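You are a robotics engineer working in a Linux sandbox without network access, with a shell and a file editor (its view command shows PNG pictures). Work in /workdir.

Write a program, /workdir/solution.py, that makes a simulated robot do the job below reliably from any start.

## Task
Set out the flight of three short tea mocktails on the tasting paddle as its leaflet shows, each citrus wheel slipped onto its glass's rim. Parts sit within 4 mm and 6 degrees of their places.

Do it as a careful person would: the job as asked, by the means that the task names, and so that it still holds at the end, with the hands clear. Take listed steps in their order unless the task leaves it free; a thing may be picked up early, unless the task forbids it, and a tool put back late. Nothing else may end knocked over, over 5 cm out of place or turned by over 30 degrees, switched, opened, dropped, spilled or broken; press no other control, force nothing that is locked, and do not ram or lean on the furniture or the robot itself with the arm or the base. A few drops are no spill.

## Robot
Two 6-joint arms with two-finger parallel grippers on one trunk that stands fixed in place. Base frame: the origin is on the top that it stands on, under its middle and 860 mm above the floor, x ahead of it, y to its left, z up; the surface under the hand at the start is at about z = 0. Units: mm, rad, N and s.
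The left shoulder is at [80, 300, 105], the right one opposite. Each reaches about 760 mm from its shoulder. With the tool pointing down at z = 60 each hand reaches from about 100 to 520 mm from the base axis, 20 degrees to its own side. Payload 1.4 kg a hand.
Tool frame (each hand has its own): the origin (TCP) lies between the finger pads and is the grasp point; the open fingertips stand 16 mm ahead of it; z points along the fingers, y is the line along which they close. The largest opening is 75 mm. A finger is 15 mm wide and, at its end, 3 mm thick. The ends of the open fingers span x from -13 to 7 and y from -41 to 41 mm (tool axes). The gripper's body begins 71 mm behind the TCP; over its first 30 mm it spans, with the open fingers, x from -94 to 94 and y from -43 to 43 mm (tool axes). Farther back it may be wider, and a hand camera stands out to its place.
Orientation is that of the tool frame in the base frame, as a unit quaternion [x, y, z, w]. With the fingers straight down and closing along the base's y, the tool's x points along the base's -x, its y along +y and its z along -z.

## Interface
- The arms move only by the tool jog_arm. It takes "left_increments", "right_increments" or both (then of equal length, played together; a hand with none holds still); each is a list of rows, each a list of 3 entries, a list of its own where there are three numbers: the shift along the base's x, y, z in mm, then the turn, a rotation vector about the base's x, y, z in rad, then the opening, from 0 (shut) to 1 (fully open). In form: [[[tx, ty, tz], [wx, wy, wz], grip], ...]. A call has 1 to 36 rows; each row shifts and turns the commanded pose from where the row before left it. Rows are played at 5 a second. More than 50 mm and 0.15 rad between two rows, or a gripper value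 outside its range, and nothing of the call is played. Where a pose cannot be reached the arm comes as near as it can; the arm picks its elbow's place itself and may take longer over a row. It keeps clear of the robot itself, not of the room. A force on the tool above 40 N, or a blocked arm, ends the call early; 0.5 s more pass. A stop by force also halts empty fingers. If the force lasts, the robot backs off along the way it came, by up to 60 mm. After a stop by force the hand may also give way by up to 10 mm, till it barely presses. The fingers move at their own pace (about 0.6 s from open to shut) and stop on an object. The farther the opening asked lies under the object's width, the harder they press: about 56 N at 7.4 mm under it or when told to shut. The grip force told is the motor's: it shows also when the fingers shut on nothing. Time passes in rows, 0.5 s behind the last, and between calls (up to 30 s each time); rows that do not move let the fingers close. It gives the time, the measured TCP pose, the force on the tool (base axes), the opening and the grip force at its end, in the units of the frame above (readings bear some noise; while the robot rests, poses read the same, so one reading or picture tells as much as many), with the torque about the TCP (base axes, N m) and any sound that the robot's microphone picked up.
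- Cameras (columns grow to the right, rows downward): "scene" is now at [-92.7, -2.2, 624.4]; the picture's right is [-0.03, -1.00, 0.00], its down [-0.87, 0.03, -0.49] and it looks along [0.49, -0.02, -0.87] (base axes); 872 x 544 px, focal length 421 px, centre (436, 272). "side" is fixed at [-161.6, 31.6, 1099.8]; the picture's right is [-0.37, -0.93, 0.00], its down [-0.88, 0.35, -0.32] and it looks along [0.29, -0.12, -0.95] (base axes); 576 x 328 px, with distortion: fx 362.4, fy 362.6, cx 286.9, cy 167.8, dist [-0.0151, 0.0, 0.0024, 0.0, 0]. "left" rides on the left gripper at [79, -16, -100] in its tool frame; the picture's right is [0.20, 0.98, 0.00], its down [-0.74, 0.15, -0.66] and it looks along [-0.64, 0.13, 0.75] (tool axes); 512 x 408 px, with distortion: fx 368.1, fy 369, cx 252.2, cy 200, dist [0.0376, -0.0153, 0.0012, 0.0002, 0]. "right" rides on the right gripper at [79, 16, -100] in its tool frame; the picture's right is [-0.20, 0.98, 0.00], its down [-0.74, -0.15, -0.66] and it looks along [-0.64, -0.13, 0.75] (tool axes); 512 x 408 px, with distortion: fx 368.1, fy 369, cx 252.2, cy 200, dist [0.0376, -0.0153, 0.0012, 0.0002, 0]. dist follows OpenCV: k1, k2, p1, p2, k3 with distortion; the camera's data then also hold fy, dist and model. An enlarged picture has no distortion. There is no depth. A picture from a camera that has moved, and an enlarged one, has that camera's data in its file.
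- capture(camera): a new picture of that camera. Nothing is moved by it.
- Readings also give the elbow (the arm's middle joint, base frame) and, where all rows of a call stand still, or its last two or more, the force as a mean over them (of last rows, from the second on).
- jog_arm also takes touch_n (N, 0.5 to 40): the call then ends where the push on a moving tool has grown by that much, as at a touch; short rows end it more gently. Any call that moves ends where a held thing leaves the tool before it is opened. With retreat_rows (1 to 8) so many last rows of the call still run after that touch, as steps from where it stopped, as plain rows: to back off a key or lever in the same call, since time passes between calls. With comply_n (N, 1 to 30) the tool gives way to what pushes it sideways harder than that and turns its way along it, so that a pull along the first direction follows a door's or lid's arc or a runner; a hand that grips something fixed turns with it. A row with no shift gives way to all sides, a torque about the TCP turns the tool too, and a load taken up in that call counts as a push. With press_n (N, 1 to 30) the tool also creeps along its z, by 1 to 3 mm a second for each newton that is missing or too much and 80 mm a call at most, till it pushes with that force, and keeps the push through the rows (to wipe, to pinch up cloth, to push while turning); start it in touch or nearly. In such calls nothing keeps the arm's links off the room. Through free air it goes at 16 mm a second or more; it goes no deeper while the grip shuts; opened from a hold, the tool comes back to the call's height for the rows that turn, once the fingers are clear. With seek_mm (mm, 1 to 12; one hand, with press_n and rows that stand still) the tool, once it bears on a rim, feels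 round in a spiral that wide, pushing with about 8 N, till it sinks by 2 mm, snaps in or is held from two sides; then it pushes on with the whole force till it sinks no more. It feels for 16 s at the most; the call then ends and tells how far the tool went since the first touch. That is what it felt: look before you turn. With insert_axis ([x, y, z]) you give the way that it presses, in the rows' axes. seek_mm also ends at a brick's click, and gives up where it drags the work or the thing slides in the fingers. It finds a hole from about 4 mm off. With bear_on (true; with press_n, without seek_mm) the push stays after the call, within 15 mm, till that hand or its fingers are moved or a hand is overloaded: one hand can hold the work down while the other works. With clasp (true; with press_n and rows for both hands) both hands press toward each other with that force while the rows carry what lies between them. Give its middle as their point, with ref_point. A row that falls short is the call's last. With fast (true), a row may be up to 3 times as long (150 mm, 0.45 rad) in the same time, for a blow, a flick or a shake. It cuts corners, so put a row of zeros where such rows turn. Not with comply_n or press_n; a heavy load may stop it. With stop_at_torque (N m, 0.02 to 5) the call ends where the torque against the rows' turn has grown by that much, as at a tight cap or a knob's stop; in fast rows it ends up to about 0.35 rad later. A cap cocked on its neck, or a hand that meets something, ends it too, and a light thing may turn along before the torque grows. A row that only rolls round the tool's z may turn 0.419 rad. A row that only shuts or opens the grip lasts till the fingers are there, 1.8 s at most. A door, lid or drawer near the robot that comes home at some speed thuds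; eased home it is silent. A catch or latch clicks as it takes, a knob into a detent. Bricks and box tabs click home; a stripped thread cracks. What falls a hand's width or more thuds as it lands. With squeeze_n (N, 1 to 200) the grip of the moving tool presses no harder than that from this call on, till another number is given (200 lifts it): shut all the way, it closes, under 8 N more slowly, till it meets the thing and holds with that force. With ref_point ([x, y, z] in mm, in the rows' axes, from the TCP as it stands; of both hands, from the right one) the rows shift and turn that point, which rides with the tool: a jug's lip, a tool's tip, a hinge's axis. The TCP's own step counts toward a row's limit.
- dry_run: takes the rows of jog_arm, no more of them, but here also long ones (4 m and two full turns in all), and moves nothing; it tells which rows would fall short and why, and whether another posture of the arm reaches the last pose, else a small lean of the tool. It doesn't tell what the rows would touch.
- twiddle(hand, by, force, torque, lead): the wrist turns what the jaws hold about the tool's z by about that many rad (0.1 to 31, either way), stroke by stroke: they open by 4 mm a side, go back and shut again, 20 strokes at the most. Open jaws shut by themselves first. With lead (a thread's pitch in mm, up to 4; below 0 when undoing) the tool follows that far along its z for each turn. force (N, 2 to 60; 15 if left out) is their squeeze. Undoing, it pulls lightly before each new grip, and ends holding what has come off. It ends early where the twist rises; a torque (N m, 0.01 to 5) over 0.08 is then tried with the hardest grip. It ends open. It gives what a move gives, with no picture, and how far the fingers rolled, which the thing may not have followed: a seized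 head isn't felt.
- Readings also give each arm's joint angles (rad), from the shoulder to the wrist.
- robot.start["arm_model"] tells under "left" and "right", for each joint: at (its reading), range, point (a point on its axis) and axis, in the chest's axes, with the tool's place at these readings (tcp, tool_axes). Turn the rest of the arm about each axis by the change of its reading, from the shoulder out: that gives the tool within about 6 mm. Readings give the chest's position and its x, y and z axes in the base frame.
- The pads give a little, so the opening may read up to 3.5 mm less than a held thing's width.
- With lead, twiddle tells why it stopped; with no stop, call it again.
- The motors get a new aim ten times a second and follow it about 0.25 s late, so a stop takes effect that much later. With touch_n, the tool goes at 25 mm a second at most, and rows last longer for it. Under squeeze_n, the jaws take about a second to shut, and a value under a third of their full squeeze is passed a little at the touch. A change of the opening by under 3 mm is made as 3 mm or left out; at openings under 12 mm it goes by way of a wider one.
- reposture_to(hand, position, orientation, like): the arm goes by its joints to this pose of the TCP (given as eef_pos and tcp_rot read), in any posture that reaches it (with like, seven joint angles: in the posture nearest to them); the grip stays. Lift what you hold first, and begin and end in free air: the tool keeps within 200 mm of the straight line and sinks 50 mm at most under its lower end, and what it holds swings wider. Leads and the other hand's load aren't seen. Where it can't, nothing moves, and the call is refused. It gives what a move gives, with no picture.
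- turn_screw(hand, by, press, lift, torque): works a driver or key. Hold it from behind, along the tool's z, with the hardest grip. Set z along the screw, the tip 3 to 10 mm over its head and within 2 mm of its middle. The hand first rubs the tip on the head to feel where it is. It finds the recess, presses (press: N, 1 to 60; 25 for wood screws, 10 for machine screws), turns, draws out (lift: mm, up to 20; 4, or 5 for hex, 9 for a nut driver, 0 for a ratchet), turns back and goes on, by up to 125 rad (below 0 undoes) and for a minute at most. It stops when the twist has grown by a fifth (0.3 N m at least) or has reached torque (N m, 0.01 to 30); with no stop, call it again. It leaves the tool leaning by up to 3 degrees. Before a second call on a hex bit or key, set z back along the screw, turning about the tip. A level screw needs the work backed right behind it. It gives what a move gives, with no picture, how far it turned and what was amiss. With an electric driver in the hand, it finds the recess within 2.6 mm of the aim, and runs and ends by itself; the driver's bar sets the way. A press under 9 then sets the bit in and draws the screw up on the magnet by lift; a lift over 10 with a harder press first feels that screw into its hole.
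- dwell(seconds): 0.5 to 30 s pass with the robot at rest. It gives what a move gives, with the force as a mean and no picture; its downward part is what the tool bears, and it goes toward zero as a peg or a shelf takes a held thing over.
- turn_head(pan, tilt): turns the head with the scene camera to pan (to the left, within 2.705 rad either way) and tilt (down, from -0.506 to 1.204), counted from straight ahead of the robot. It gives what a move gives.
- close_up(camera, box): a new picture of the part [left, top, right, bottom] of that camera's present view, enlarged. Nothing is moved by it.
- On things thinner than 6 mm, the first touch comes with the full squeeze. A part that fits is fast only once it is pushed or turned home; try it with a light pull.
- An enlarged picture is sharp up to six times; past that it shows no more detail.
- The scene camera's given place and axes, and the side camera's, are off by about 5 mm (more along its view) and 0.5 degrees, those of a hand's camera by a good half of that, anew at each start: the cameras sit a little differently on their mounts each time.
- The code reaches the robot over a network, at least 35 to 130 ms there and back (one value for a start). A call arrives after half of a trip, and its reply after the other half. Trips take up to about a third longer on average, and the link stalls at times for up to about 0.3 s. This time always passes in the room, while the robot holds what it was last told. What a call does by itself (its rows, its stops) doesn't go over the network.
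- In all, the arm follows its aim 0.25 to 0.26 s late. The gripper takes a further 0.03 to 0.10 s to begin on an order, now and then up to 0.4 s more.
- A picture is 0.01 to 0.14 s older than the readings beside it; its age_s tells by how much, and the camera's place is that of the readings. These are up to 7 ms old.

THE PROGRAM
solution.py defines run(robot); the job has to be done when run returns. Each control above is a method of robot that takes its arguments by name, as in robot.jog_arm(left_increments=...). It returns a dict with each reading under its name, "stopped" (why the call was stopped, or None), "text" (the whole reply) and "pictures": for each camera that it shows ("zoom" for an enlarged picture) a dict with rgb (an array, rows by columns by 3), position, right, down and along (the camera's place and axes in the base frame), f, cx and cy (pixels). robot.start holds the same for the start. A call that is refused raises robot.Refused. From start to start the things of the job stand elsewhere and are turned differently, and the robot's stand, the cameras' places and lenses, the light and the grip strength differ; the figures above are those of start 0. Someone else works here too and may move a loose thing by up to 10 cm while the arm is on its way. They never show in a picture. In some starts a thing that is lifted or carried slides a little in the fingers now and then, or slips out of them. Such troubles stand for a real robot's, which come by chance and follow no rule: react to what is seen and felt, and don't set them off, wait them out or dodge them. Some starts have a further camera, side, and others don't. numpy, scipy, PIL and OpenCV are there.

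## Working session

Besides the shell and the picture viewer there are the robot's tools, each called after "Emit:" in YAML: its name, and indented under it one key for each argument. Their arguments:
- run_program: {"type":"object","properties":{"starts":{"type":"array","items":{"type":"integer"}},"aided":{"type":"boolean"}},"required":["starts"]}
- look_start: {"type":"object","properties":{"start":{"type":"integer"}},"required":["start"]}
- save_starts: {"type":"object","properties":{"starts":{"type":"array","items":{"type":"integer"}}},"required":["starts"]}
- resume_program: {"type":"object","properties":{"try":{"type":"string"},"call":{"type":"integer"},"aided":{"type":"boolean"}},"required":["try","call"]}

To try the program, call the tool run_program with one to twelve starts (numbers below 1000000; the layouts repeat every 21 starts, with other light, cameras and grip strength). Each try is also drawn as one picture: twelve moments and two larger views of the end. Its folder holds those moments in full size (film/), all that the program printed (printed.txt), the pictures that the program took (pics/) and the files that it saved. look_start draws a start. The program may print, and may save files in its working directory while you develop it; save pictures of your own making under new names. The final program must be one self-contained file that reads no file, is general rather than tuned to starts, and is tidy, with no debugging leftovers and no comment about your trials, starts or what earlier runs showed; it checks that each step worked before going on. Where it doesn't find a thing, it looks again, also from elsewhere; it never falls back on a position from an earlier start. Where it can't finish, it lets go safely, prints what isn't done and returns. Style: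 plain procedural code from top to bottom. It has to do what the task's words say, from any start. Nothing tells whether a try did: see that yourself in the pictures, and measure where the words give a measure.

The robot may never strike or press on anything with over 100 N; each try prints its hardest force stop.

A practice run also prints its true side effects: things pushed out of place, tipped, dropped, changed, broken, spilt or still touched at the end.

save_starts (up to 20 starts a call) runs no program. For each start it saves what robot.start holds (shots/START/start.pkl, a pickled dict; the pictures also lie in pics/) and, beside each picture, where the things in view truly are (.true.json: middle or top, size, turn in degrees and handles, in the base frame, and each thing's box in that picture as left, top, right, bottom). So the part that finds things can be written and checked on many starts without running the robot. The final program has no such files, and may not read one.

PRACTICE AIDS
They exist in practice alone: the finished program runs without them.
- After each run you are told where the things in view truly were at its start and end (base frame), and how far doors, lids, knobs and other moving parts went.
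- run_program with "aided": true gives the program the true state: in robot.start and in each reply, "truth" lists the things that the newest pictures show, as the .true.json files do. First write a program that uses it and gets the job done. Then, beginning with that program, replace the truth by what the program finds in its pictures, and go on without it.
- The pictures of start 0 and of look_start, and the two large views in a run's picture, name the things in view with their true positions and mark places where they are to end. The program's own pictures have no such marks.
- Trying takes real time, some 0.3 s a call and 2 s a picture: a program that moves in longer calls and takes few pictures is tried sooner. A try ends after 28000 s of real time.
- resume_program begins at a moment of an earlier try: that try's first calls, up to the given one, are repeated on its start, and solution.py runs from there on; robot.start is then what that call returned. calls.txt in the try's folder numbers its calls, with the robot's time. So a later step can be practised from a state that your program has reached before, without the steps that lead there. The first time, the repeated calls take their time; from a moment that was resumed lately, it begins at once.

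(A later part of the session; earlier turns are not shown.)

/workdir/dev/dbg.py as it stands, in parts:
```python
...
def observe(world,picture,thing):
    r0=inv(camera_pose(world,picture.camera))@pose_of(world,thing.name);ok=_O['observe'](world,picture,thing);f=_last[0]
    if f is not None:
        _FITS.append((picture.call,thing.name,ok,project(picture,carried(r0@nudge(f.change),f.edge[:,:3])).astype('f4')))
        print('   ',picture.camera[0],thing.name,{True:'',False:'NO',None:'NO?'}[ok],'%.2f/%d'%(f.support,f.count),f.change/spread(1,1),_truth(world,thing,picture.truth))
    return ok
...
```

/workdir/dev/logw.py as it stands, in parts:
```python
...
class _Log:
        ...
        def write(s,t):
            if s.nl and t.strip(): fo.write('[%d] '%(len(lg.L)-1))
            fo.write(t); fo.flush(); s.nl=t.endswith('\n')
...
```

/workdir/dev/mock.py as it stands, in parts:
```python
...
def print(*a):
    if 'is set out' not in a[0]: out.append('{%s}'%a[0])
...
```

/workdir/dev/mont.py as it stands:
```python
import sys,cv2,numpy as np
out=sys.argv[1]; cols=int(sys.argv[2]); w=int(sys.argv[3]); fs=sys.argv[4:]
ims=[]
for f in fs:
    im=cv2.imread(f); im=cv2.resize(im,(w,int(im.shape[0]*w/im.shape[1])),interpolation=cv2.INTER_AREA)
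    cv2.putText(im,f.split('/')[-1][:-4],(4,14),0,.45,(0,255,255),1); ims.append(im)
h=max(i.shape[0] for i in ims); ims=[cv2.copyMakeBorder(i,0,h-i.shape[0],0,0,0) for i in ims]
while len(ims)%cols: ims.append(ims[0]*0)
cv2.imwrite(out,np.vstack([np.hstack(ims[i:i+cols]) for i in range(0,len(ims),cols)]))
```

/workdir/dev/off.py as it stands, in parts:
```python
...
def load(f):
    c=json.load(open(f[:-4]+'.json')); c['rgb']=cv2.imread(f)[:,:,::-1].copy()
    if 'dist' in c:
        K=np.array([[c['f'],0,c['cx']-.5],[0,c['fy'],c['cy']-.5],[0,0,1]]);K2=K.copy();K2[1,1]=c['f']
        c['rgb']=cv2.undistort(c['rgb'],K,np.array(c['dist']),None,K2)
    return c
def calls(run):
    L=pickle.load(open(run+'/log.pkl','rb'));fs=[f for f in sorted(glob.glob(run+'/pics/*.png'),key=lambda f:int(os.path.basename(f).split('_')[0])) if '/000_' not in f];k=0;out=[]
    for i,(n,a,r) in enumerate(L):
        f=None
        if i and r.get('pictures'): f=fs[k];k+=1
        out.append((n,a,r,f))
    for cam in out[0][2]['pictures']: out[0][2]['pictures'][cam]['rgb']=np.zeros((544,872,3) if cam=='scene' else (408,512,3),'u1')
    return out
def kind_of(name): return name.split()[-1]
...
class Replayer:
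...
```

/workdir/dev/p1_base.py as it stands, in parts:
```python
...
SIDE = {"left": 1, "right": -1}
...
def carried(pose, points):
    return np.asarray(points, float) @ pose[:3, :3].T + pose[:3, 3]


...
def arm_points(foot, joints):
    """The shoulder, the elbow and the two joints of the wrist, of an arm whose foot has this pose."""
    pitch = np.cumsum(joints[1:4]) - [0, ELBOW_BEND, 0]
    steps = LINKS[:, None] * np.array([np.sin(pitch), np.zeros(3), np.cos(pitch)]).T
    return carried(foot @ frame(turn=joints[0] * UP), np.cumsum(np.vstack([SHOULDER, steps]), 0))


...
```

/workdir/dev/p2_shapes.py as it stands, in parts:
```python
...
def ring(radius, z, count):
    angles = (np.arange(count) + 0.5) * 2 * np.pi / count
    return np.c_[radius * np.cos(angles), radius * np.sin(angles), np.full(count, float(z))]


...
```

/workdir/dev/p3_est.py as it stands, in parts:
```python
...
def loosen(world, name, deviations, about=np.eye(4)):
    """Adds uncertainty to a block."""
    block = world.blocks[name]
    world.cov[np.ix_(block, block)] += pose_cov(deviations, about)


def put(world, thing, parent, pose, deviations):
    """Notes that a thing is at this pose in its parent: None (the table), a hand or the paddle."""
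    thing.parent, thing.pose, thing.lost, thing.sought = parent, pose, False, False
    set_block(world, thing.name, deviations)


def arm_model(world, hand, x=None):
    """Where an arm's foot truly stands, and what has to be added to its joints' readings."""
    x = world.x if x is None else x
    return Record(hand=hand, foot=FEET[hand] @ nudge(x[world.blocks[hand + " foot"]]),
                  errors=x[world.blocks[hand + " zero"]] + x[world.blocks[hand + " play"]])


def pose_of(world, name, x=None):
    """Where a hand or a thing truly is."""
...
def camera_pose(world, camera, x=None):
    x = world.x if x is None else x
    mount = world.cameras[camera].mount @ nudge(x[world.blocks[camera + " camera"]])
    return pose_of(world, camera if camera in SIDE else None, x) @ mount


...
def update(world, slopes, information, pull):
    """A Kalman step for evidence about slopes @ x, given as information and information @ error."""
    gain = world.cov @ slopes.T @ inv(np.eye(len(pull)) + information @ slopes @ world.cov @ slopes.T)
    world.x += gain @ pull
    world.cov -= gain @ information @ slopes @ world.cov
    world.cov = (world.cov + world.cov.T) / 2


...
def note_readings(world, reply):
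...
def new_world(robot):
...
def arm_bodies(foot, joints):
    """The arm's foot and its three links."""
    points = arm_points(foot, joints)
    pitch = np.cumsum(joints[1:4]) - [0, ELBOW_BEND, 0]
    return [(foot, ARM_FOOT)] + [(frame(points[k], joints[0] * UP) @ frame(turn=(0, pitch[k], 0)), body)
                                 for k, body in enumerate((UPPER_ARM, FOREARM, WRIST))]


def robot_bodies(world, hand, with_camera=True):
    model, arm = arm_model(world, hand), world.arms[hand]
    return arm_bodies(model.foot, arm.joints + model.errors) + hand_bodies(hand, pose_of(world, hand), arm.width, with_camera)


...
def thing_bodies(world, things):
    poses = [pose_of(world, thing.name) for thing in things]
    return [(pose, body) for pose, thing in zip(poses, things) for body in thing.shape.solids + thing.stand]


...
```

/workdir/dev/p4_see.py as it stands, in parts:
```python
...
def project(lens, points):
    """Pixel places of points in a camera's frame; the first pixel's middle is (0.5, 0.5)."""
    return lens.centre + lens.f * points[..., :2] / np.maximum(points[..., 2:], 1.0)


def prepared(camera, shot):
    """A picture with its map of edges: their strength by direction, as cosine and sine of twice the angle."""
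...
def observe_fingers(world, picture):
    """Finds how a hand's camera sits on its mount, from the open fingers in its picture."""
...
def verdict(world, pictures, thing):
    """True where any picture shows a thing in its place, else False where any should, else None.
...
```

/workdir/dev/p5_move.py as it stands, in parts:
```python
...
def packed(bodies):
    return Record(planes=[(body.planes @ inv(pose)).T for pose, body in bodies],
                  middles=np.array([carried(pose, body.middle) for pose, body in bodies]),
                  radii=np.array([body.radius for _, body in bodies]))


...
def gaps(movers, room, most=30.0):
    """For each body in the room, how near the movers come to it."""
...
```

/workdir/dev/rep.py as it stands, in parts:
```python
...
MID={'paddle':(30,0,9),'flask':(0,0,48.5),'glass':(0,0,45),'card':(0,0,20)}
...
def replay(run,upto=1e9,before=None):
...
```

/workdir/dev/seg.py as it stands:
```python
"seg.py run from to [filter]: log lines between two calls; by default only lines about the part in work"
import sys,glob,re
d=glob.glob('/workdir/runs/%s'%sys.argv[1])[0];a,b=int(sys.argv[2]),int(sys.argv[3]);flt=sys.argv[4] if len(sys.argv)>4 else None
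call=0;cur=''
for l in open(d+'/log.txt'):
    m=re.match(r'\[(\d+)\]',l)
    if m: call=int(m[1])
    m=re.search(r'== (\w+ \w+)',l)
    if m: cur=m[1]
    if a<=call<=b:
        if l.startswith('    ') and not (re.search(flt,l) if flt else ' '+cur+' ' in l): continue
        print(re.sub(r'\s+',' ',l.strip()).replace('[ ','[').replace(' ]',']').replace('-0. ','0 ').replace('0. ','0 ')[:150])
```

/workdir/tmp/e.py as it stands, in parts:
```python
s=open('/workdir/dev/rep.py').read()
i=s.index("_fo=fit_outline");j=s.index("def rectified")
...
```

```bash
cd /workdir && python3 dev/seg.py 022_start8 575 660 "ball 1|glass 5"; echo; python3 dev/seg.py 022_start10 575 625
```

```text
[580] glide 0.1 0.3 in 16
[580] release ball 16 [0.1 0.2 8.1] grip [0.5 0.1 -8.9]
[589] glide 0.3 0.6 in 8
l glass 5 0.45/100 [0.1 0 -0.1 0 0 -0.] err [-2.9 -0.9 -0.1] tilt 0/0.1
s glass 5 0.45/92 [0 0 0 0 0 0.] err [-3. -0.9 -0.1] tilt 0/0.1
l ball 16 0.65/28 [-0.3 -0.5 0.4 0.1 0 0.] err [-4.5 0.1 0.2] tilt 30/22.1
s ball 16 0.41/40 [0.4 0.1 -0.6 0.1 0 0.] err [-4.1 -0.3 -0.3] tilt 30/22.0
[591] sits ball 16 True [0.4 -0.1 -0.2 8.8 -20.8 44.5]
[591] == ball 15 0 left 21.4 tilt 35 t None
[593] travel left [105.8 3. 145.5] miss [1.7 2.5 -0.3]
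l ball 15 0.50/40 [-2.5 0.4 1.6 -0.1 0.2 0.] err [-5.1 1.9 0.] tilt 0/0.0
s ball 15 0.52/40 [1.1 -0.8 0 0 0 -0.] err [-4. 1.2 0.] tilt 0/0.0
[596] travel left [109.9 -10.2 62.7] miss [-1. 1.3 2.6]
l ball 15 0.85/40 [-1. 0.1 2.9 -0.1 0.2 0.] err [-4. 1.1 0.] tilt 0/0.0
[607] glide -1.1 0.5 in 10
l ball 15 0.90/40 [-0.7 0.3 1.6 -0.1 0.1 0.] err [-3.9 1.1 0.] tilt 0/0.0
[615] glide 0.2 1.4 in 7
[616] shut 28.9 13.8
[622] glide 0.7 0.8 in 6
l ball 15 0.94/27 [1.8 -0.2 0.9 -0.1 -1.1 0.] err [-2.5 0.9 1.3] tilt 14/33.7
[626] travel left [308. 21.8 149.4] miss [-2.9 -0.2 4.]
l ball 15 0.85/27 [-0.1 0 0.3 0 0.1 -0.] err [-2.9 1. 1.5] tilt 47/14.2
[638] glide -0.5 0.3 in 10
l ball 15 0.87/27 [0 0 0 0 0.1 -0.] err [-2.6 0.1 1.4] tilt 48/14.5
[658] glide -1.2 0.6 in 18
[658] release ball 15 [-0.6 -0.1 6.8] grip [-2.9 0.2 -8.1]

[577] glide -0.1 1.0 in 6
[578] shut 28.9 12.8
[584] glide -0.1 0.6 in 6
l ball 15 0.65/27 [-1. -0.1 0.7 -0.1 0.5 -0.] err [4.7 4.1 1.1] tilt 4/25.3
[587] travel left [287.9 27.8 147.4] miss [-1.9 3.4 1.3]
l ball 15 0.83/27 [-0.8 0 1.1 0 0 -0.] err [3.6 3.8 0.7] tilt 13/14.1
s ball 15 0.72/15 [0.8 0 -1. 0 -1.6 -0.1] err [4.4 3.1 -0.1] tilt 13/15.7
[598] glide -0.0 0.4 in 9
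l ball 15 0.67/26 [-0.1 0 0.2 0 -0.4 -0.] err [5.3 2.5 1.] tilt 13/15.9
s ball 15 NO 0.08/17 [-0.1 0 0.1 0 0 -0.] err [5.3 1.5 2.] tilt 13/15.9
s ball 15 0.71/17 [-1.5 -0.1 -0.6 -0.1 0.5 -0.] err [4.4 2.4 0.9] tilt 13/15.4
l ball 15 0.60/27 [-0.2 -0.6 2.7 -0.7 9.7 0.2] err [3.1 3.3 2.1] tilt 13/5.8
[600] Trying again: the ball 15 has slid in the fingers.
l ball 15 0.84/27 [1.3 0.4 -1.1 0.2 -0.2 -0.] err [4. 2.1 1.1] tilt 13/5.8
[611] glide -1.6 0.7 in 9
[612] travel left [288.9 27.8 142.3] miss [-1.2 2.7 -2.9]
l ball 15 0.93/27 [-0.4 0 0.3 0 -0.1 -0.] err [3.1 4.1 1.8] tilt 7/13.7
[621] glide -0.5 0.0 in 7
l ball 15 0.86/26 [0 0 0 0 -0.2 -0.] err [3.6 4.7 1.5] tilt 6/14.9
```

```bash
cd /workdir && ls runs/022_start8/film | head -30; python3 - <<'E'
import pickle,numpy as np
np.set_printoptions(suppress=True,precision=1,linewidth=200)
L=pickle.load(open('/workdir/runs/022_start8/log.pkl','rb'))
for i in range(592,627):
    n,k,r=L[i]
    if n!='jog_arm': continue
    tr=[t for t in r.get('truth',[]) if 'glass' in t['name'] and abs(t['centre'][1]+80)<20]
    print(i,r.get('left_eef_pos'),r['left_tcp_rot'],r['left_joint angles'],r['left_elbow'],r.get('left_ft_force'),tr and (tr[0]['centre'],tr[0]['tilt']))
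E
python3 dev/ov.py 022_start8 2 800 594 595 608 624
```

```text
00_0s.png
01_63s.png
02_114s.png
03_159s.png
04_231s.png
05_319s.png
06_401s.png
07_557s.png
08_767s.png
09_947s.png
10_1114s.png
11_1253s.png
592 [304.4, -68.0, 136.7] [0.379, 0.904, -0.091, 0.173] [0.981, 0.471, 0.0, 1.199, 1.079, 1.609, 0.178] [137.8, 183.9, 340.1] [4.5, -6.6, 2.3] ([313.0, -80.0, 57.0], 0)
593 [109.5, 4.0, 152.2] [0.012, 0.962, -0.075, -0.263] [1.014, 0.253, 0.0, 1.621, 1.442, 1.042, 0.941] [104.9, 227.0, 361.2] [3.1, -4.0, 0.8] ([313.0, -80.0, 57.0], 0)
596 [112.7, -11.1, 70.9] [-0.012, 0.949, -0.005, -0.316] [1.023, 0.513, 0.0, 1.656, 1.33, 1.023, 0.948] [138.0, 172.0, 335.0] [1.0, 0.9, 1.6] ([313.0, -80.0, 57.0], 0)
598 [111.5, -12.5, 67.9] [-0.012, 0.948, -0.003, -0.317] [1.028, 0.52, 0.0, 1.656, 1.323, 1.021, 0.953] [138.0, 170.1, 334.0] [0.1, 1.9, 2.0] ([313.0, -80.0, 57.0], 0)
599 [110.5, -12.1, 64.8] [-0.012, 0.949, -0.003, -0.316] [1.03, 0.522, 0.0, 1.667, 1.307, 1.021, 0.955] [138.0, 170.1, 334.0] [1.0, 0.7, 1.9] ([313.0, -80.0, 57.0], 0)
600 [108.4, -11.7, 61.2] [-0.012, 0.948, -0.003, -0.317] [1.035, 0.522, 0.0, 1.682, 1.292, 1.019, 0.96] [137.1, 169.1, 334.0] [1.2, 0.0, 2.3] ([313.0, -80.0, 57.0], 0)
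601 [105.4, -12.2, 57.6] [-0.011, 0.948, -0.005, -0.317] [1.042, 0.522, 0.0, 1.698, 1.271, 1.016, 0.965] [137.1, 169.1, 334.0] [0.4, 1.1, 2.3] ([313.0, -80.0, 57.0], 0)
602 [103.6, -13.4, 54.7] [-0.011, 0.949, -0.006, -0.316] [1.047, 0.524, 0.0, 1.707, 1.255, 1.014, 0.972] [136.0, 168.2, 334.1] [0.6, 0.9, 3.3] ([313.0, -80.0, 57.0], 0)
603 [100.7, -13.0, 51.2] [-0.011, 0.948, -0.005, -0.317] [1.054, 0.524, 0.0, 1.723, 1.236, 1.011, 0.979] [134.9, 167.9, 334.0] [-0.4, 1.6, 2.6] ([313.0, -80.0, 57.0], 0)
604 [100.4, -14.8, 49.4] [-0.01, 0.949, -0.007, -0.316] [1.058, 0.525, 0.0, 1.726, 1.223, 1.009, 0.984] [134.9, 166.9, 333.1] [0.6, 0.9, 2.9] ([313.0, -81.0, 57.0], 1)
605 [100.2, -15.5, 48.2] [-0.01, 0.949, -0.011, -0.314] [1.058, 0.522, 0.0, 1.731, 1.21, 1.009, 0.984] [134.0, 168.0, 333.7] [2.8, -2.2, 2.7] ([313.0, -81.0, 57.0], 1)
606 [100.0, -14.9, 47.2] [-0.009, 0.95, -0.013, -0.313] [1.058, 0.518, 0.0, 1.742, 1.199, 1.009, 0.984] [134.0, 169.2, 334.1] [1.5, -3.4, 2.1] ([312.0, -81.0, 57.0], 1)
607 [98.7, -13.3, 47.3] [-0.009, 0.95, -0.013, -0.312] [1.059, 0.511, 0.0, 1.751, 1.196, 1.009, 0.984] [132.8, 169.9, 334.9] [2.9, -3.7, 0.6] ([312.0, -80.0, 57.0], 2)
609 [97.6, -13.4, 45.9] [-0.007, 0.95, -0.015, -0.311] [1.061, 0.508, 0.0, 1.759, 1.185, 1.009, 0.986] [132.1, 170.1, 335.9] [2.8, -2.0, 2.8] ([311.0, -80.0, 58.0], 2)
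610 [95.2, -14.0, 44.4] [-0.006, 0.95, -0.017, -0.311] [1.068, 0.506, 0.0, 1.768, 1.171, 1.007, 0.993] [131.0, 170.1, 336.0] [2.0, -2.6, 2.8] ([310.0, -81.0, 58.0], 4)
611 [93.8, -14.3, 41.7] [-0.005, 0.951, -0.021, -0.309] [1.073, 0.501, 0.0, 1.785, 1.147, 1.005, 0.998] [130.0, 171.0, 337.1] [1.0, -1.5, 5.2] ([308.0, -81.0, 59.0], 7)
612 [92.6, -15.2, 39.2] [-0.004, 0.952, -0.025, -0.306] [1.077, 0.497, 0.0, 1.798, 1.126, 1.004, 1.004] [129.0, 170.9, 337.2] [-0.3, -2.0, 5.7] ([307.0, -81.0, 59.0], 8)
613 [91.2, -14.8, 37.4] [-0.002, 0.952, -0.028, -0.305] [1.08, 0.492, 0.0, 1.812, 1.108, 1.004, 1.005] [127.9, 172.1, 338.1] [-1.1, -1.2, 7.1] ([306.0, -81.0, 59.0], 9)
614 [89.9, -13.9, 35.5] [-0.001, 0.952, -0.03, -0.303] [1.084, 0.487, 0.0, 1.827, 1.091, 1.002, 1.007] [127.1, 173.0, 337.9] [-1.0, -2.0, 7.5] ([305.0, -81.0, 60.0], 11)
615 [86.7, -13.3, 33.1] [0.0, 0.952, -0.032, -0.303] [1.091, 0.482, 0.0, 1.843, 1.073, 1.0, 1.014] [126.2, 173.9, 339.1] [-3.0, -0.6, 7.7] ([304.0, -81.0, 60.0], 14)
616 [86.7, -14.3, 32.6] [-0.002, 0.953, -0.031, -0.302] [1.091, 0.483, 0.0, 1.845, 1.068, 1.0, 1.019] [125.8, 173.1, 339.1] [-5.2, 1.6, 6.6] ([304.0, -81.0, 60.0], 15)
617 [85.1, -11.0, 35.2] [-0.004, 0.952, -0.024, -0.307] [1.091, 0.48, 0.0, 1.843, 1.091, 1.0, 1.019] [125.0, 174.0, 339.2] [-2.1, -0.4, 1.6] ([304.0, -81.0, 60.0], 16)
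618 [83.9, -9.2, 38.6] [-0.008, 0.95, -0.014, -0.311] [1.091, 0.483, 0.0, 1.831, 1.122, 1.0, 1.019] [125.9, 173.0, 339.0] [-3.9, 3.2, 1.6] ([304.0, -81.0, 60.0], 16)
619 [86.4, -13.0, 39.7] [-0.008, 0.95, -0.015, -0.311] [1.089, 0.496, 0.0, 1.806, 1.134, 1.0, 1.019] [127.1, 171.0, 337.0] [-3.8, 4.2, 0.6] ([305.0, -82.0, 60.0], 15)
620 [86.9, -12.4, 42.1] [-0.01, 0.949, -0.011, -0.314] [1.087, 0.496, 0.0, 1.798, 1.152, 1.0, 1.019] [128.0, 171.1, 336.9] [-2.7, 3.4, -0.1] ([311.0, -79.0, 59.0], 7)
621 [86.6, -13.2, 44.1] [-0.01, 0.949, -0.011, -0.314] [1.089, 0.496, 0.0, 1.791, 1.159, 1.0, 1.019] [127.0, 171.0, 336.9] [-1.5, 3.7, -1.2] ([311.0, -79.0, 59.0], 7)
622 [87.2, -13.9, 46.6] [-0.01, 0.949, -0.011, -0.314] [1.089, 0.496, 0.0, 1.78, 1.171, 1.0, 1.019] [127.0, 171.0, 336.9] [-1.8, 2.3, -0.8] ([311.0, -79.0, 59.0], 7)
623 [87.1, -13.7, 46.8] [-0.01, 0.949, -0.01, -0.315] [1.089, 0.496, 0.0, 1.78, 1.173, 1.0, 1.019] [127.0, 171.0, 336.9] [-1.1, 1.4, -2.1] ([311.0, -79.0, 59.0], 7)
625 [278.8, 30.4, 155.4] [0.516, 0.85, -0.077, 0.069] [0.866, 0.298, 0.0, 1.344, 1.318, 1.468, -0.216] [122.9, 226.3, 357.1] [-4.2, 3.3, -2.3] ([311.0, -79.0, 59.0], 7)
626 [309.4, 24.2, 152.9] [0.494, 0.861, -0.079, 0.087] [0.815, 0.367, 0.0, 1.265, 1.297, 1.47, -0.215] [138.0, 217.0, 351.9] [-4.1, 2.6, -2.3] ([311.0, -79.0, 59.0], 7)
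```

View /workdir/tmp/a.png

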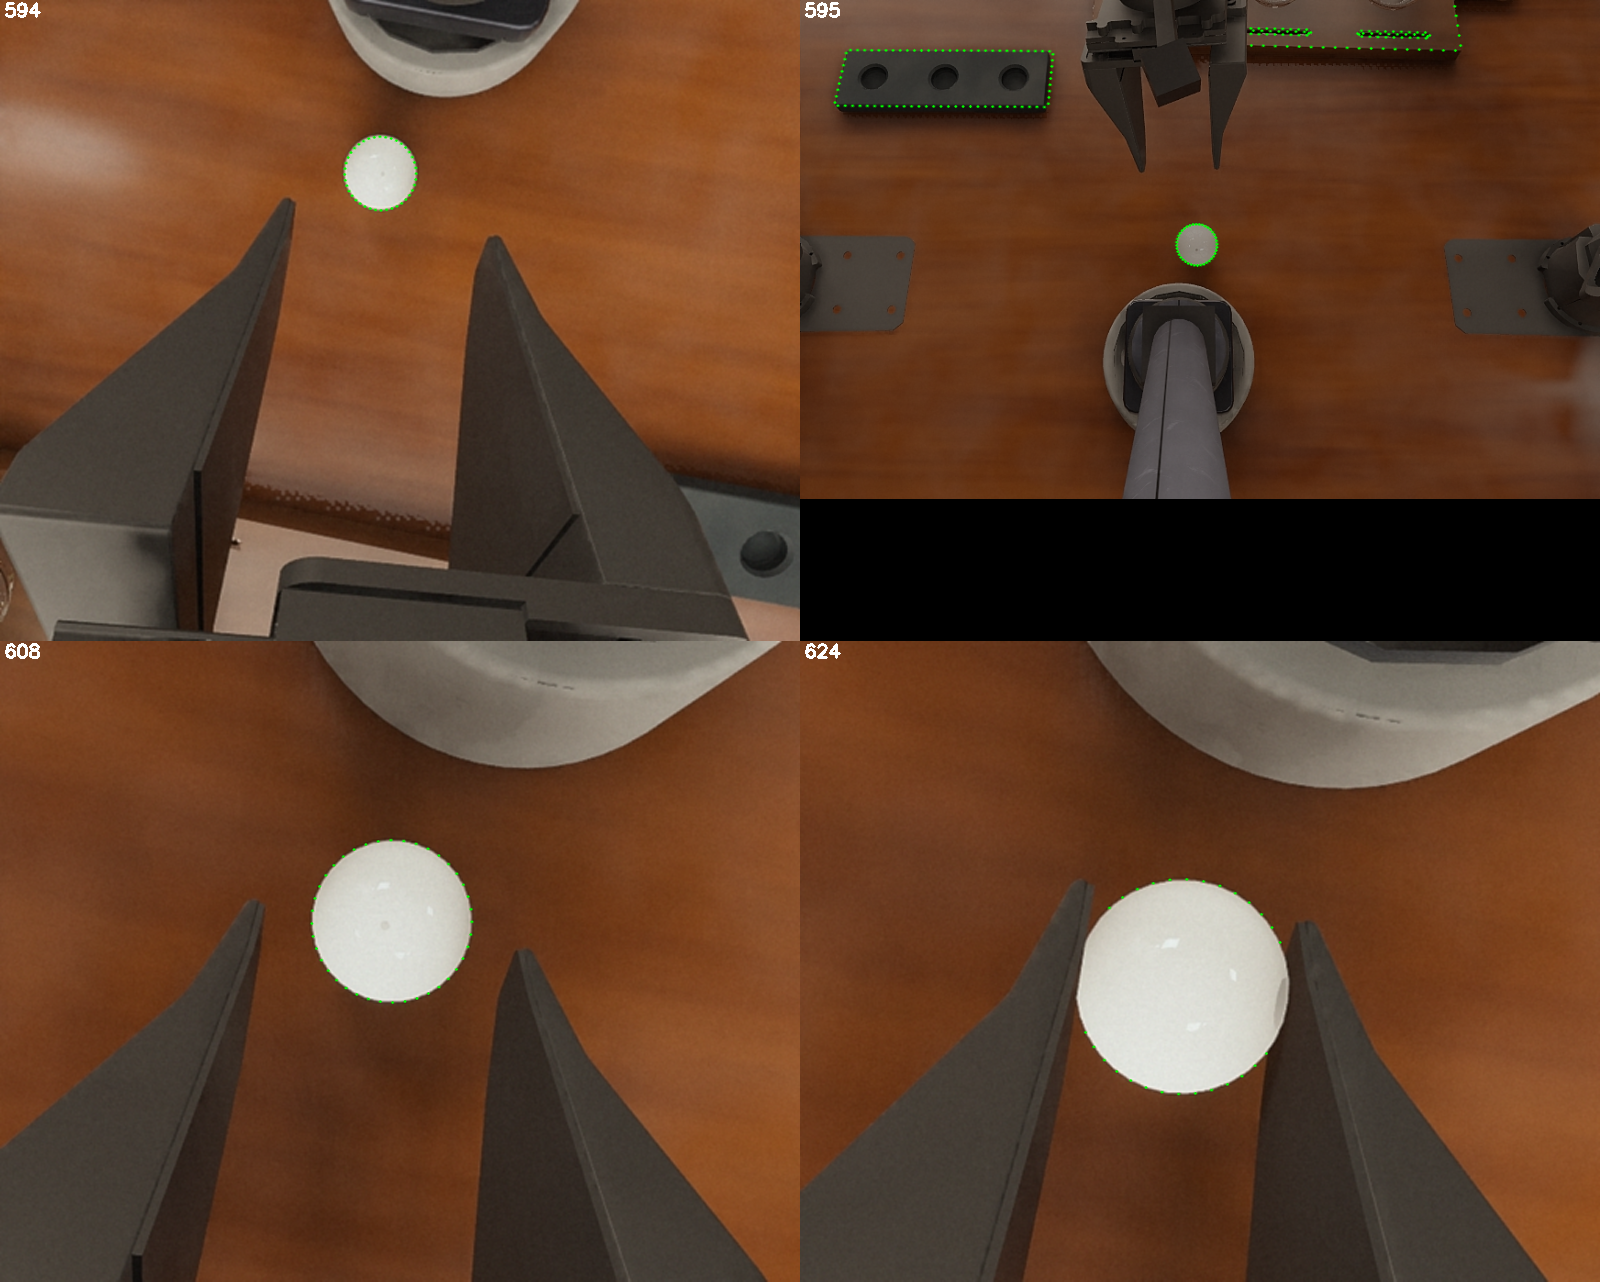

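```bash
cd /workdir && cat dev/rep.py; cat dev/w0.py; cat dev/mock.py
```

```text
"replay(run) : generator over the estimator events of a run, with the present program parts"
exec(open('/workdir/dev/off.py').read())
MID={'paddle':(30,0,9),'flask':(0,0,48.5),'glass':(0,0,45),'card':(0,0,20)}
_fo=fit_outline;_last=[]
def fit_outline(*a):
    _last.append(_fo(*a));return _last[-1]
def replay(run,upto=1e9,before=None):
    run=glob.glob('/workdir/runs/%s*'%run)[0];C=calls(run);E=pickle.load(open(run+'/events.pkl','rb'));w=new_world(Replayer(C[0][2]));pic=None
    for name,call,a in E:
        if call>upto: return
        if name=='note_readings':
            if call: note_readings(w,C[call][2])
        elif name=='loosen': loosen(w,*a)
        elif name=='update': update(w,*a)
        elif name=='put':
            n,kd,stand,par,pose,dev=a;th=w.things.setdefault(n,Record(name=n,kind=kd,shape=SHAPES[kd],colour=None));th.stand=th.shape.stand*stand;put(w,th,par,pose,dev)
        else:
            if pic is None or pic.call!=a[1]:
                sh=dict(C[a[1]][2]['pictures']['zoom']);sh['rgb']=cv2.imread(C[a[1]][3])[:,:,::-1].copy();pic=prepared(a[0],sh);pic.call=a[1]
            if name=='observe_fingers': observe_fingers(w,pic);continue
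            w.cameras['scene'].mount=a[3];th=w.things[a[2]]
            if len(a)>4 and a[4] is not None:
                for t in w.things.values(): t.lost=t.name in a[4]
            if before: before(w,pic,th)
            _last.clear();ok=observe(w,pic,th);P=pose_of(w,th.name);c=carried(P,MID.get(th.kind,(0,0,0)))
            T=[t for t in C[a[1]][2].get('truth') or [] if kind_of(t['name'])==th.kind];t=min(T,key=lambda t:norm(c-t['centre'])) if T else None
            if t and norm(c-t['centre'])>25: t=None
            yield Record(w=w,call=a[1],pic=pic,thing=th,ok=ok,fits=list(_last),fit=_last[0],rel=inv(camera_pose(w,a[0]))@P,pose=P,truth=t,err=c-t['centre'] if t else None)
def rectified(pic,rel,half=36,low=-22,high=112,s=4):
    "picture on the plane through the thing's axis, facing the eye"
    eye=inv(rel)[:3,3];u=unit(np.cross(UP,eye));U,Z=np.meshgrid(np.arange(-half,half,1/s)+.5/s,np.arange(high,low,-1/s)-.5/s)
    M=lambda p:project(pic,carried(rel,p))
    im=cv2.remap(pic.rgb,(M(U[...,None]*u+Z[...,None]*UP)-.5).astype('f4'),None,cv2.INTER_CUBIC)
    n=unit(eye*(1,1,0))
    def to(p):
        q=eye+(p-eye)*((eye@n)/((eye-p)@n))[:,None];return np.c_[(q@u+half)*s,(high-q[:,2])*s]
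    return im,to
def facing(pic,rel,mid=(0,0,45),hw=36,hh=62,s=4):
    "picture on the plane across the line of sight"
    eye=inv(rel)[:3,3];mid=np.array(mid,float);n=unit(eye-mid);u=unit(np.cross(UP,n));v=np.cross(n,u)
    U,V=np.meshgrid(np.arange(-hw,hw,1/s)+.5/s,np.arange(hh,-hh,-1/s)-.5/s)
    im=cv2.remap(pic.rgb,(project(pic,carried(rel,mid+U[...,None]*u+V[...,None]*v))-.5).astype('f4'),None,cv2.INTER_CUBIC)
    def to(p):
        q=eye+(p-eye)*(((eye-mid)@n)/((eye-p)@n))[:,None]-mid;return np.c_[(q@u+hw)*s,(hh-q@v)*s]
    return im,to
def dots(im,px,col=(0,255,0),r=12):
    for u in px-.5: cv2.circle(im,(int(u[0]*16),int(u[1]*16)),r,col,-1,16,4)
    return im
exec(open('/workdir/dev/mock.py').read().split("if __name__")[0])
print=_print
MOVE=False
def staged(s,kinds):
    "world of a start with these kinds already set out"
    global S;S=s
    w=new_world(Mock(pickle.load(open(f'/workdir/shots/{S}/start.pkl','rb'))))
    for t in lost_things(w): find(w,None,t)
    for kind,cols in STEPS:
        if kind not in kinds: continue
        for c in range(3):
            t=[t for t in w.things.values() if t.kind==kind and t.colour==cols[c] and t.name not in w.done.values()][0]
            p=place_of(w,kind,c);put(w,t,p.on,p.pose,spread(.1,.1));w.done[kind,c]=t.name;t.stand=[]
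    return w
"mock.py [-m] starts...: kinematic dry run of the whole job (no vision), to test the planner. -m: things displaced by up to 10 cm"
exec(open('/workdir/dev/off.py').read())
import traceback
class Mock(Replayer):
    def __init__(s,start):
        s.start=s.scene=start;s.q={h:read_joints(h,start) for h in SIDE};s.cmd={h:forward(FEET[h],s.q[h]) for h in SIDE};s.w={h:75. for h in SIDE};s.rows=0;s.calls=0;s.hold=0
    def reply(s):
        r={'stopped':None}
        for h in SIDE:
            a,b,c,d,e,f=s.q[h];sg=SIDE[h]
            r[h+'_joint angles']=[-sg*a,b,0,c,d,np.pi/2-sg*e,-sg*f];r[h+'_eef_pos']=s.cmd[h][:3,3].copy();r[h+'_width']=s.w[h];r[h+'_grasp_force']=10
        return r
    def jog_arm(s,**k):
        s.calls+=1
        for h in SIDE:
            for t,w,g in k.get(h+'_increments',[]):
                assert norm(t)<50 and norm(w)<.15
                s.cmd[h]=frame(s.cmd[h][:3,3]+t,w)@frame(turn=turn_of(s.cmd[h]));s.q[h]=inverse(FEET[h],s.cmd[h]);s.w[h]=75*g if g else s.hold-1;s.rows+=1
                if joint_room(s.q[h])<-0.003: out.append('LIMIT%.2f'%joint_room(s.q[h]))
        return s.reply()
def find(w,pics,th):
    th.stand=th.shape.stand
    if hasattr(th,'pose'): put(w,th,None,th.pose,spread(.1,.1));return
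    t=match_truth(w,shot_truth(S)).get(th.name)
    if t is None:
        if th.kind=='ball': put(w,th,None,frame((100,430,15)),spread(.1,.1))
        return
    P=truth_pose(t)
    if MOVE and th.kind in('flask','glass','ball'):
        T=shot_truth(S);others=[b for o in known_things(w) for b in thing_bodies(w,[o])]+[(truth_pose(u),b) for u in T if u is not t and u['centre']!=t['centre'] and kind_of(u['name']) in SHAPES for b in SHAPES[kind_of(u['name'])].solids+SHAPES[kind_of(u['name'])].stand]+FIXTURES[1:]+[(f,PLATE_ROOM) for f in FEET.values()]
        if RNG.random()<.4:
          for _ in range(30):
            a=RNG.uniform(0,7);Q=frame(RNG.uniform(50,100)*np.array([np.cos(a),np.sin(a),0]))@P
            if gaps([(Q,b) for b in th.shape.solids],packed(others)).min()>15 and Q[0,3]>30: P=Q;break
    put(w,th,None,P,spread(.1,.1))
def take_picture(*a): return None
def observe(*a,**k): return True
def observe_fingers(*a): return True
def search(w,u):
    for t in lost_things(w): t.sought=True
_take=take;_travel=travel;_nw=new_world;_bs=best_setting;_sd=set_down;out=[]
def new_world(r):
    global W;W=_nw(r);return W
def take(w,t,plan):
    w.robot.hold=HANDLING[t.kind].width;out.append('%s%d%s%d/%.0f'%(t.kind[0],t.column,plan.hand[0].upper(),round(np.arccos(-(plan.turn @ plan.grip)[2, 2]) / DEG),plan.cost));return _take(w,t,plan)
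def set_down(w,t,p):
    _sd(w,t,p)
    if p.on is None: out.append('RELAY')
    elif t.kind=='card': out[-1]+='l%.0f'%(lean_of(t.pose)/DEG)+'F'*int(t.pose[0,0]<0)
def travel(w,h,g):
    global LAST;LAST=(h,g);t=time.time();r=_travel(w,h,g)
    if time.time()-t>4: out.append('(%.0fs)'%(time.time()-t))
    return r
_print=print
def print(*a):
    if 'is set out' not in a[0]: out.append('{%s}'%a[0])
if __name__=='__main__':
  MOVE='-m' in sys.argv
  for S in [int(a) for a in sys.argv[1:] if a[0]!='-']:
    RNG=np.random.default_rng(S);S%=21
    out.clear();t0=time.time();R=Mock(pickle.load(open(f'/workdir/shots/{S}/start.pkl','rb')))
    try: run(R)
    except Exception as e:
        out.append('!! '+traceback.format_exc()[-700:])
    _print(S,' '.join(out)[:900],'%.0fs'%(time.time()-t0),R.calls,flush=True)
```

```bash
cd /workdir && cat dev/off.py && python3 - <<'E'
s=open('/workdir/dev/rep.py').read()
a=s.index('def replay');b=s.index('def rectified')
s=s[:a]+'''def replay(run,upto=1e9,before=None,only=None):
    "yields one record for each observe or verdict event"
    run=glob.glob('/workdir/runs/%s'%run)[0];C=calls(run);E=pickle.load(open(run+'/events.pkl','rb'));w=new_world(Replayer(C[0][2]));cache={};w.C=C
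    def picture(camera,call):
        if call not in cache:
            for k in list(cache)[:-3]: del cache[k]
            sh=dict(C[call][2]['pictures']['zoom']);sh['rgb']=cv2.imread(C[call][3])[:,:,::-1].copy();cache[call]=prepared(camera,sh);cache[call].call=call
        return cache[call]
    for name,call,a in E:
        if call>upto: return
        if name=='note_readings':
            if call: note_readings(w,C[call][2])
        elif name=='loosen': loosen(w,*a)
        elif name=='update': update(w,*a)
        elif name=='put':
            n,kd,stand,par,pose,dev=a;th=w.things[n];th.stand=th.shape.stand*stand;put(w,th,par,pose,dev)
        elif name=='observe_fingers': observe_fingers(w,picture(*a))
        else:
            pics=[picture(*p) for p in a[0]] if name=='verdict' else [picture(a[0],a[1])]
            w.cameras['scene'].mount=a[3];th=w.things[a[2]]
            for t in w.things.values(): t.lost=t.name in a[4]
            if only and not only(th,call): continue
            if before: before(w,pics,th)
            _last.clear();ok=verdict(w,pics,th) if name=='verdict' else observe(w,pics[0],th);P=pose_of(w,th.name);c=carried(P,MID.get(th.kind,(0,0,0)))
            TT=C[pics[-1].call][2].get('truth') or []
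            T=[t for t in TT if kind_of(t['name'])==th.kind];t=min(T,key=lambda t:norm(c-t['centre'])) if T else None
            pad=[t for t in TT if 'paddle' in t['name']]
            gauge=carried(pose_of(w,'paddle'),MID['paddle'])-pad[0]['centre'] if pad and not w.things['paddle'].lost else 0
            yield Record(w=w,call=call,pics=pics,thing=th,ok=ok,fits=list(_last),pose=P,truth=t,err=c-t['centre']-gauge if t else None,event=name)
'''+s[b:]
open('/workdir/dev/rep.py','w').write(s)
E
cat > tmp/t1.py <<'E'
exec(open('/workdir/dev/rep.py').read())
import time;t0=time.time()
ims=[]
for r in replay('022_start8',700,only=lambda th,call:th.kind=='paddle' or call<40):
    p=r.pics[-1]
    if p.camera=='scene' and r.thing.kind=='paddle' and r.call>40 and len(ims)<40:
        w=r.w;im=p.rgb[:,:,::-1].copy();cam=inv(camera_pose(w,'scene'))
        for hand in SIDE:
            for pose,b in robot_bodies(w,hand):
                px=project(p,carried(cam@pose,b.skin));cv2.polylines(im,[cv2.convexHull(px.astype('f4')).astype('i4')],True,(0,255,0),1,16)
        cv2.putText(im,str(r.call),(4,16),0,.6,(255,255,255),2);ims.append(im);cv2.imwrite('/workdir/tmp/w_%d.png'%r.call,im);print(r.call,round(p.f),end='; ')
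print(time.time()-t0)
E
export OMP_NUM_THREADS=1 OPENBLAS_NUM_THREADS=1; python3 tmp/t1.py
```

```text
"offline helpers: exec the program parts into this namespace"
import glob,json,pickle,os,sys,time
for _f in sorted(glob.glob('/workdir/dev/p[0-9]_*.py')): exec(compile(open(_f).read(),_f,'exec'))
np.set_printoptions(suppress=True,linewidth=220,precision=2)
def load(f):
    c=json.load(open(f[:-4]+'.json')); c['rgb']=cv2.imread(f)[:,:,::-1].copy()
    if 'dist' in c:
        K=np.array([[c['f'],0,c['cx']-.5],[0,c['fy'],c['cy']-.5],[0,0,1]]);K2=K.copy();K2[1,1]=c['f']
        c['rgb']=cv2.undistort(c['rgb'],K,np.array(c['dist']),None,K2)
    return c
def calls(run):
    L=pickle.load(open(run+'/log.pkl','rb'));fs=[f for f in sorted(glob.glob(run+'/pics/*.png'),key=lambda f:int(os.path.basename(f).split('_')[0])) if '/000_' not in f];k=0;out=[]
    for i,(n,a,r) in enumerate(L):
        f=None
        if i and r.get('pictures'): f=fs[k];k+=1
        out.append((n,a,r,f))
    for cam in out[0][2]['pictures']: out[0][2]['pictures'][cam]['rgb']=np.zeros((544,872,3) if cam=='scene' else (408,512,3),'u1')
    return out
def kind_of(name): return name.split()[-1]
def true_pose(t):
    k=kind_of(t['name']);T=frame(t['centre'],t['yaw']*DEG*UP)
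    return T@frame({'paddle':(-30,0,-9),'flask':(0,0,-48.5),'glass':(0,0,-45),'card':(0,0,-20),'wheel':(0,0,-0.3)}.get(k,(0,0,0)))
def overlay(pic,edge,rel,im=None,col=(0,255,0),s=1):
    im=cv2.resize(pic.rgb,None,fx=s,fy=s,interpolation=cv2.INTER_CUBIC) if im is None else im
    for u in project(pic,carried(rel,edge[:,:3]))*s-.5: cv2.circle(im,(int(u[0]*16),int(u[1]*16)),13,col,-1,16,4)
    return im
def save(f,im): cv2.imwrite(f,np.ascontiguousarray(im[:,:,::-1]))
def tile(ims,cols,w=None):
    if w: ims=[cv2.resize(i,(w,i.shape[0]*w//i.shape[1]),interpolation=cv2.INTER_AREA) for i in ims]
    h=max(i.shape[0] for i in ims);W=max(i.shape[1] for i in ims);ims=[cv2.copyMakeBorder(i,0,h-i.shape[0],0,W-i.shape[1],0) for i in ims]
    while len(ims)%cols: ims.append(ims[0]*0)
    return np.vstack([np.hstack(ims[i:i+cols]) for i in range(0,len(ims),cols)])
class Replayer:
    "stands in for the robot in new_world"
    def __init__(s,start,scene=None): s.start=start;s.scene=scene or start
    def turn_head(s,**k): pass
    def capture(s,**k): return s.scene
def truth_pose(t):
    P=true_pose(t);return frame(P[:3,3]) if kind_of(t['name']) in('glass','ball','flask') else P
def match_truth(w,T):
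    "name of the program's thing -> truth entry"
    out={};left=[t for t in T if kind_of(t['name']) in SHAPES]
    for th in w.things.values():
        c=[t for t in left if kind_of(t['name'])==th.kind and (th.kind not in('flask','wheel','card') or t['name'].startswith(th.colour))]
        if c: out[th.name]=c[0];left=[t for t in left if t is not c[0]]
    return out
def shot_truth(s):
    T=[]
    for f in sorted(glob.glob(f'/workdir/shots/{s}/pics/*.true.json')):
        for t in json.load(open(f))['things']:
            if not any(t['name']==u['name'] and t['centre']==u['centre'] for u in T): T.append(t)
    return T
60 1529; 71 1554; 79 1561; 89 1592; 101 1585; 132 1523; 145 1554; 148 1554; 153 1561; 163 1585; 174 1585; 204 1506; 216 1553; 227 1579; 239 1585; 246 1036; 272 1382; 285 1420; 289 1426; 298 1433; 310 1439; 341 1388; 351 1418; 356 1418; 359 1426; 367 1439; 379 1439; 408 1398; 419 1426; 429 1446; 441 1446; 448 1029; 475 1763; 486 1793; 516 1973; 521 1186; 548 1763; 558 1796; 564 1796; 591 1973; 22.26292061805725
```

```bash
cd /workdir && python3 dev/mont.py tmp/a.png 3 640 tmp/w_{60,101,246,272,448,475,516,521,591}.png
```

```text
(no output)
```

View /workdir/tmp/a.png

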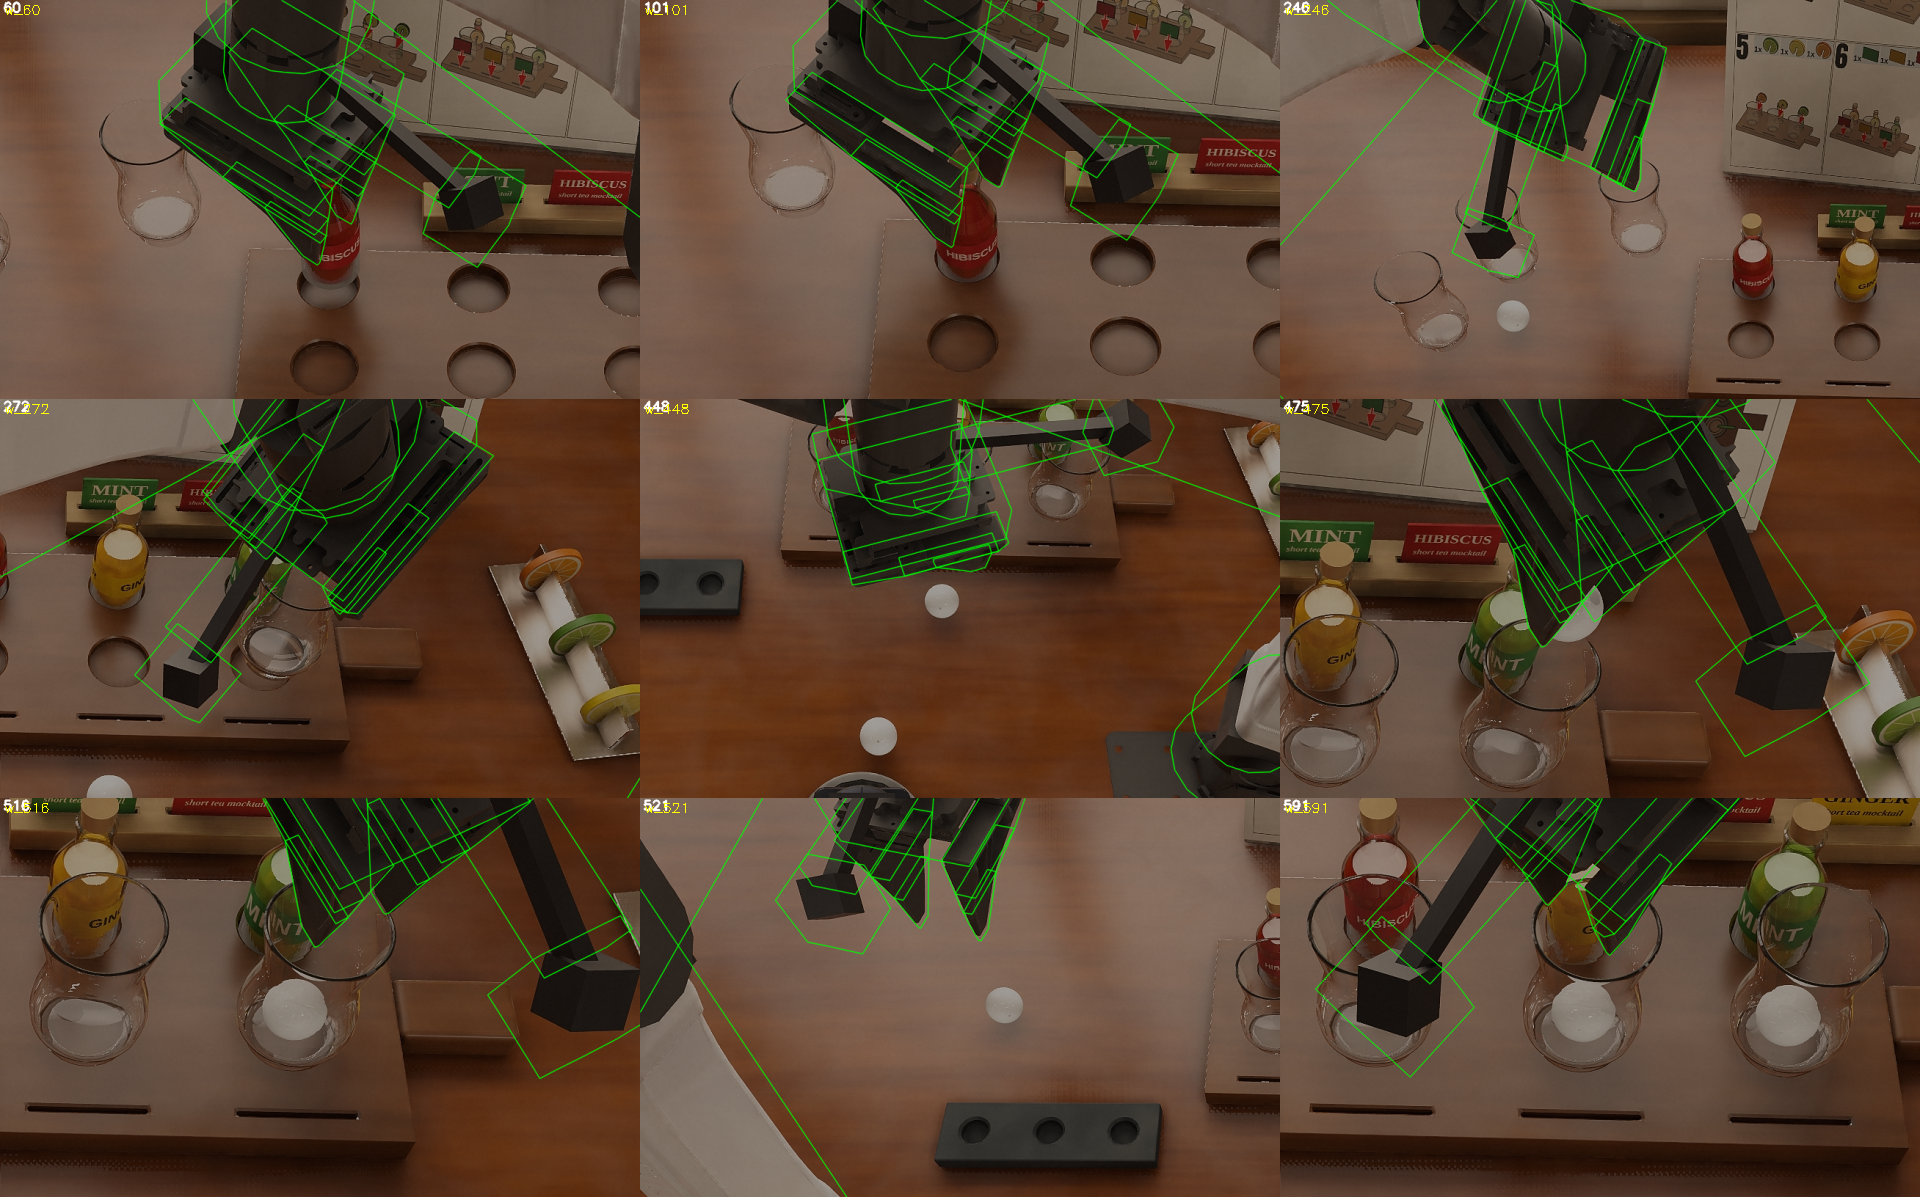

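```bash
cd /workdir && cat > tmp/t1.py <<'E'
exec(open('/workdir/dev/rep.py').read())
for r in replay('022_start8',608,only=lambda th,call:call<40 or call>560): pass
w=r.w;C=w.C
gauge=carried(pose_of(w,'paddle'),MID['paddle'])-(331,-111,9);print(gauge)
for c in (596,603,604,607,611,614,616):
    note_readings(w,C[c][2]);T=pose_of(w,'left');m=arm_model(w,'left');q=w.arms['left'].joints+m.errors
    B=arm_bodies(m.foot,q);pts=arm_points(m.foot,q)
    G=pose_of(w,'glass 5');rim=carried(G,ring(29,90,36))
    gp=gaps(robot_bodies(w,'left'),packed(thing_bodies(w,[w.things['glass 5']])),80).min()
    k=norm(rim-pts[3],axis=1).argmin()
    print(c,'gap %.1f'%gp,'wrist pts',pts[2],pts[3],'rim',rim[k],'in tool',carried(inv(T),rim[k]),'in wrist link',carried(inv(B[3][0]),rim[k]))
    print('    ',[ (n,round(gaps(robot_bodies(w,'left'),packed(thing_bodies(w,[t])),80).min())) for n,t in w.things.items() if t.parent=='paddle'])
E
export OMP_NUM_THREADS=1 OPENBLAS_NUM_THREADS=1; python3 tmp/t1.py
```

```text
[-3.68 -0.72  0.  ]
596 gap 31.0 wrist pts [254.97 -35.66 240.11] [242.6  -12.42 171.27] rim [290.53 -59.6  101.97] in tool [-122.93  -48.41 -138.32] in wrist link [-86.55  18.26 114.43]
     [('red flask', 80), ('yellow flask', 80), ('green flask', 80), ('glass 5', 31), ('glass 6', 80), ('glass 7', 25)]
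603 gap 27.0 wrist pts [242.06 -36.69 220.89] [230.99 -14.06 151.63] rim [287.15 -63.36 101.97] in tool [-118.47  -49.94 -159.23] in wrist link [-83.9   26.47  95.64]
     [('red flask', 80), ('yellow flask', 80), ('green flask', 80), ('glass 5', 27), ('glass 6', 80), ('glass 7', 21)]
604 gap 26.0 wrist pts [240.96 -37.12 219.76] [230.28 -15.01 150.27] rim [287.15 -63.36 101.97] in tool [-118.36  -48.76 -160.22] in wrist link [-82.68  27.78  95.32]
     [('red flask', 80), ('yellow flask', 80), ('green flask', 80), ('glass 5', 26), ('glass 6', 80), ('glass 7', 21)]
607 gap 27.0 wrist pts [238.02 -33.48 219.35] [227.93 -12.32 149.48] rim [287.15 -63.36 101.97] in tool [-120.29  -50.64 -161.16] in wrist link [-85.31  28.71  94.77]
     [('red flask', 80), ('yellow flask', 80), ('green flask', 80), ('glass 5', 27), ('glass 6', 80), ('glass 7', 20)]
611 gap 32.0 wrist pts [231.1  -31.39 215.43] [222.15 -11.66 144.99] rim [287.15 -63.36 101.97] in tool [-123.03  -50.49 -166.82] in wrist link [-86.14  34.52  91.78]
     [('red flask', 80), ('yellow flask', 80), ('green flask', 80), ('glass 5', 32), ('glass 6', 80), ('glass 7', 21)]
614 gap 32.0 wrist pts [224.88 -27.13 211.19] [217.07  -9.1  140.16] rim [287.15 -63.36 101.97] in tool [-125.36  -52.09 -171.89] in wrist link [-88.37  38.61  88.42]
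     [('red flask', 80), ('yellow flask', 80), ('green flask', 80), ('glass 5', 32), ('glass 6', 80), ('glass 7', 23)]
616 gap 34.0 wrist pts [221.09 -26.14 208.69] [213.76  -8.67 137.47] rim [287.15 -63.36 101.97] in tool [-126.65  -52.67 -175.57] in wrist link [-89.02  42.03  86.29]
     [('red flask', 80), ('yellow flask', 80), ('green flask', 80), ('glass 5', 34), ('glass 6', 80), ('glass 7', 25)]
```

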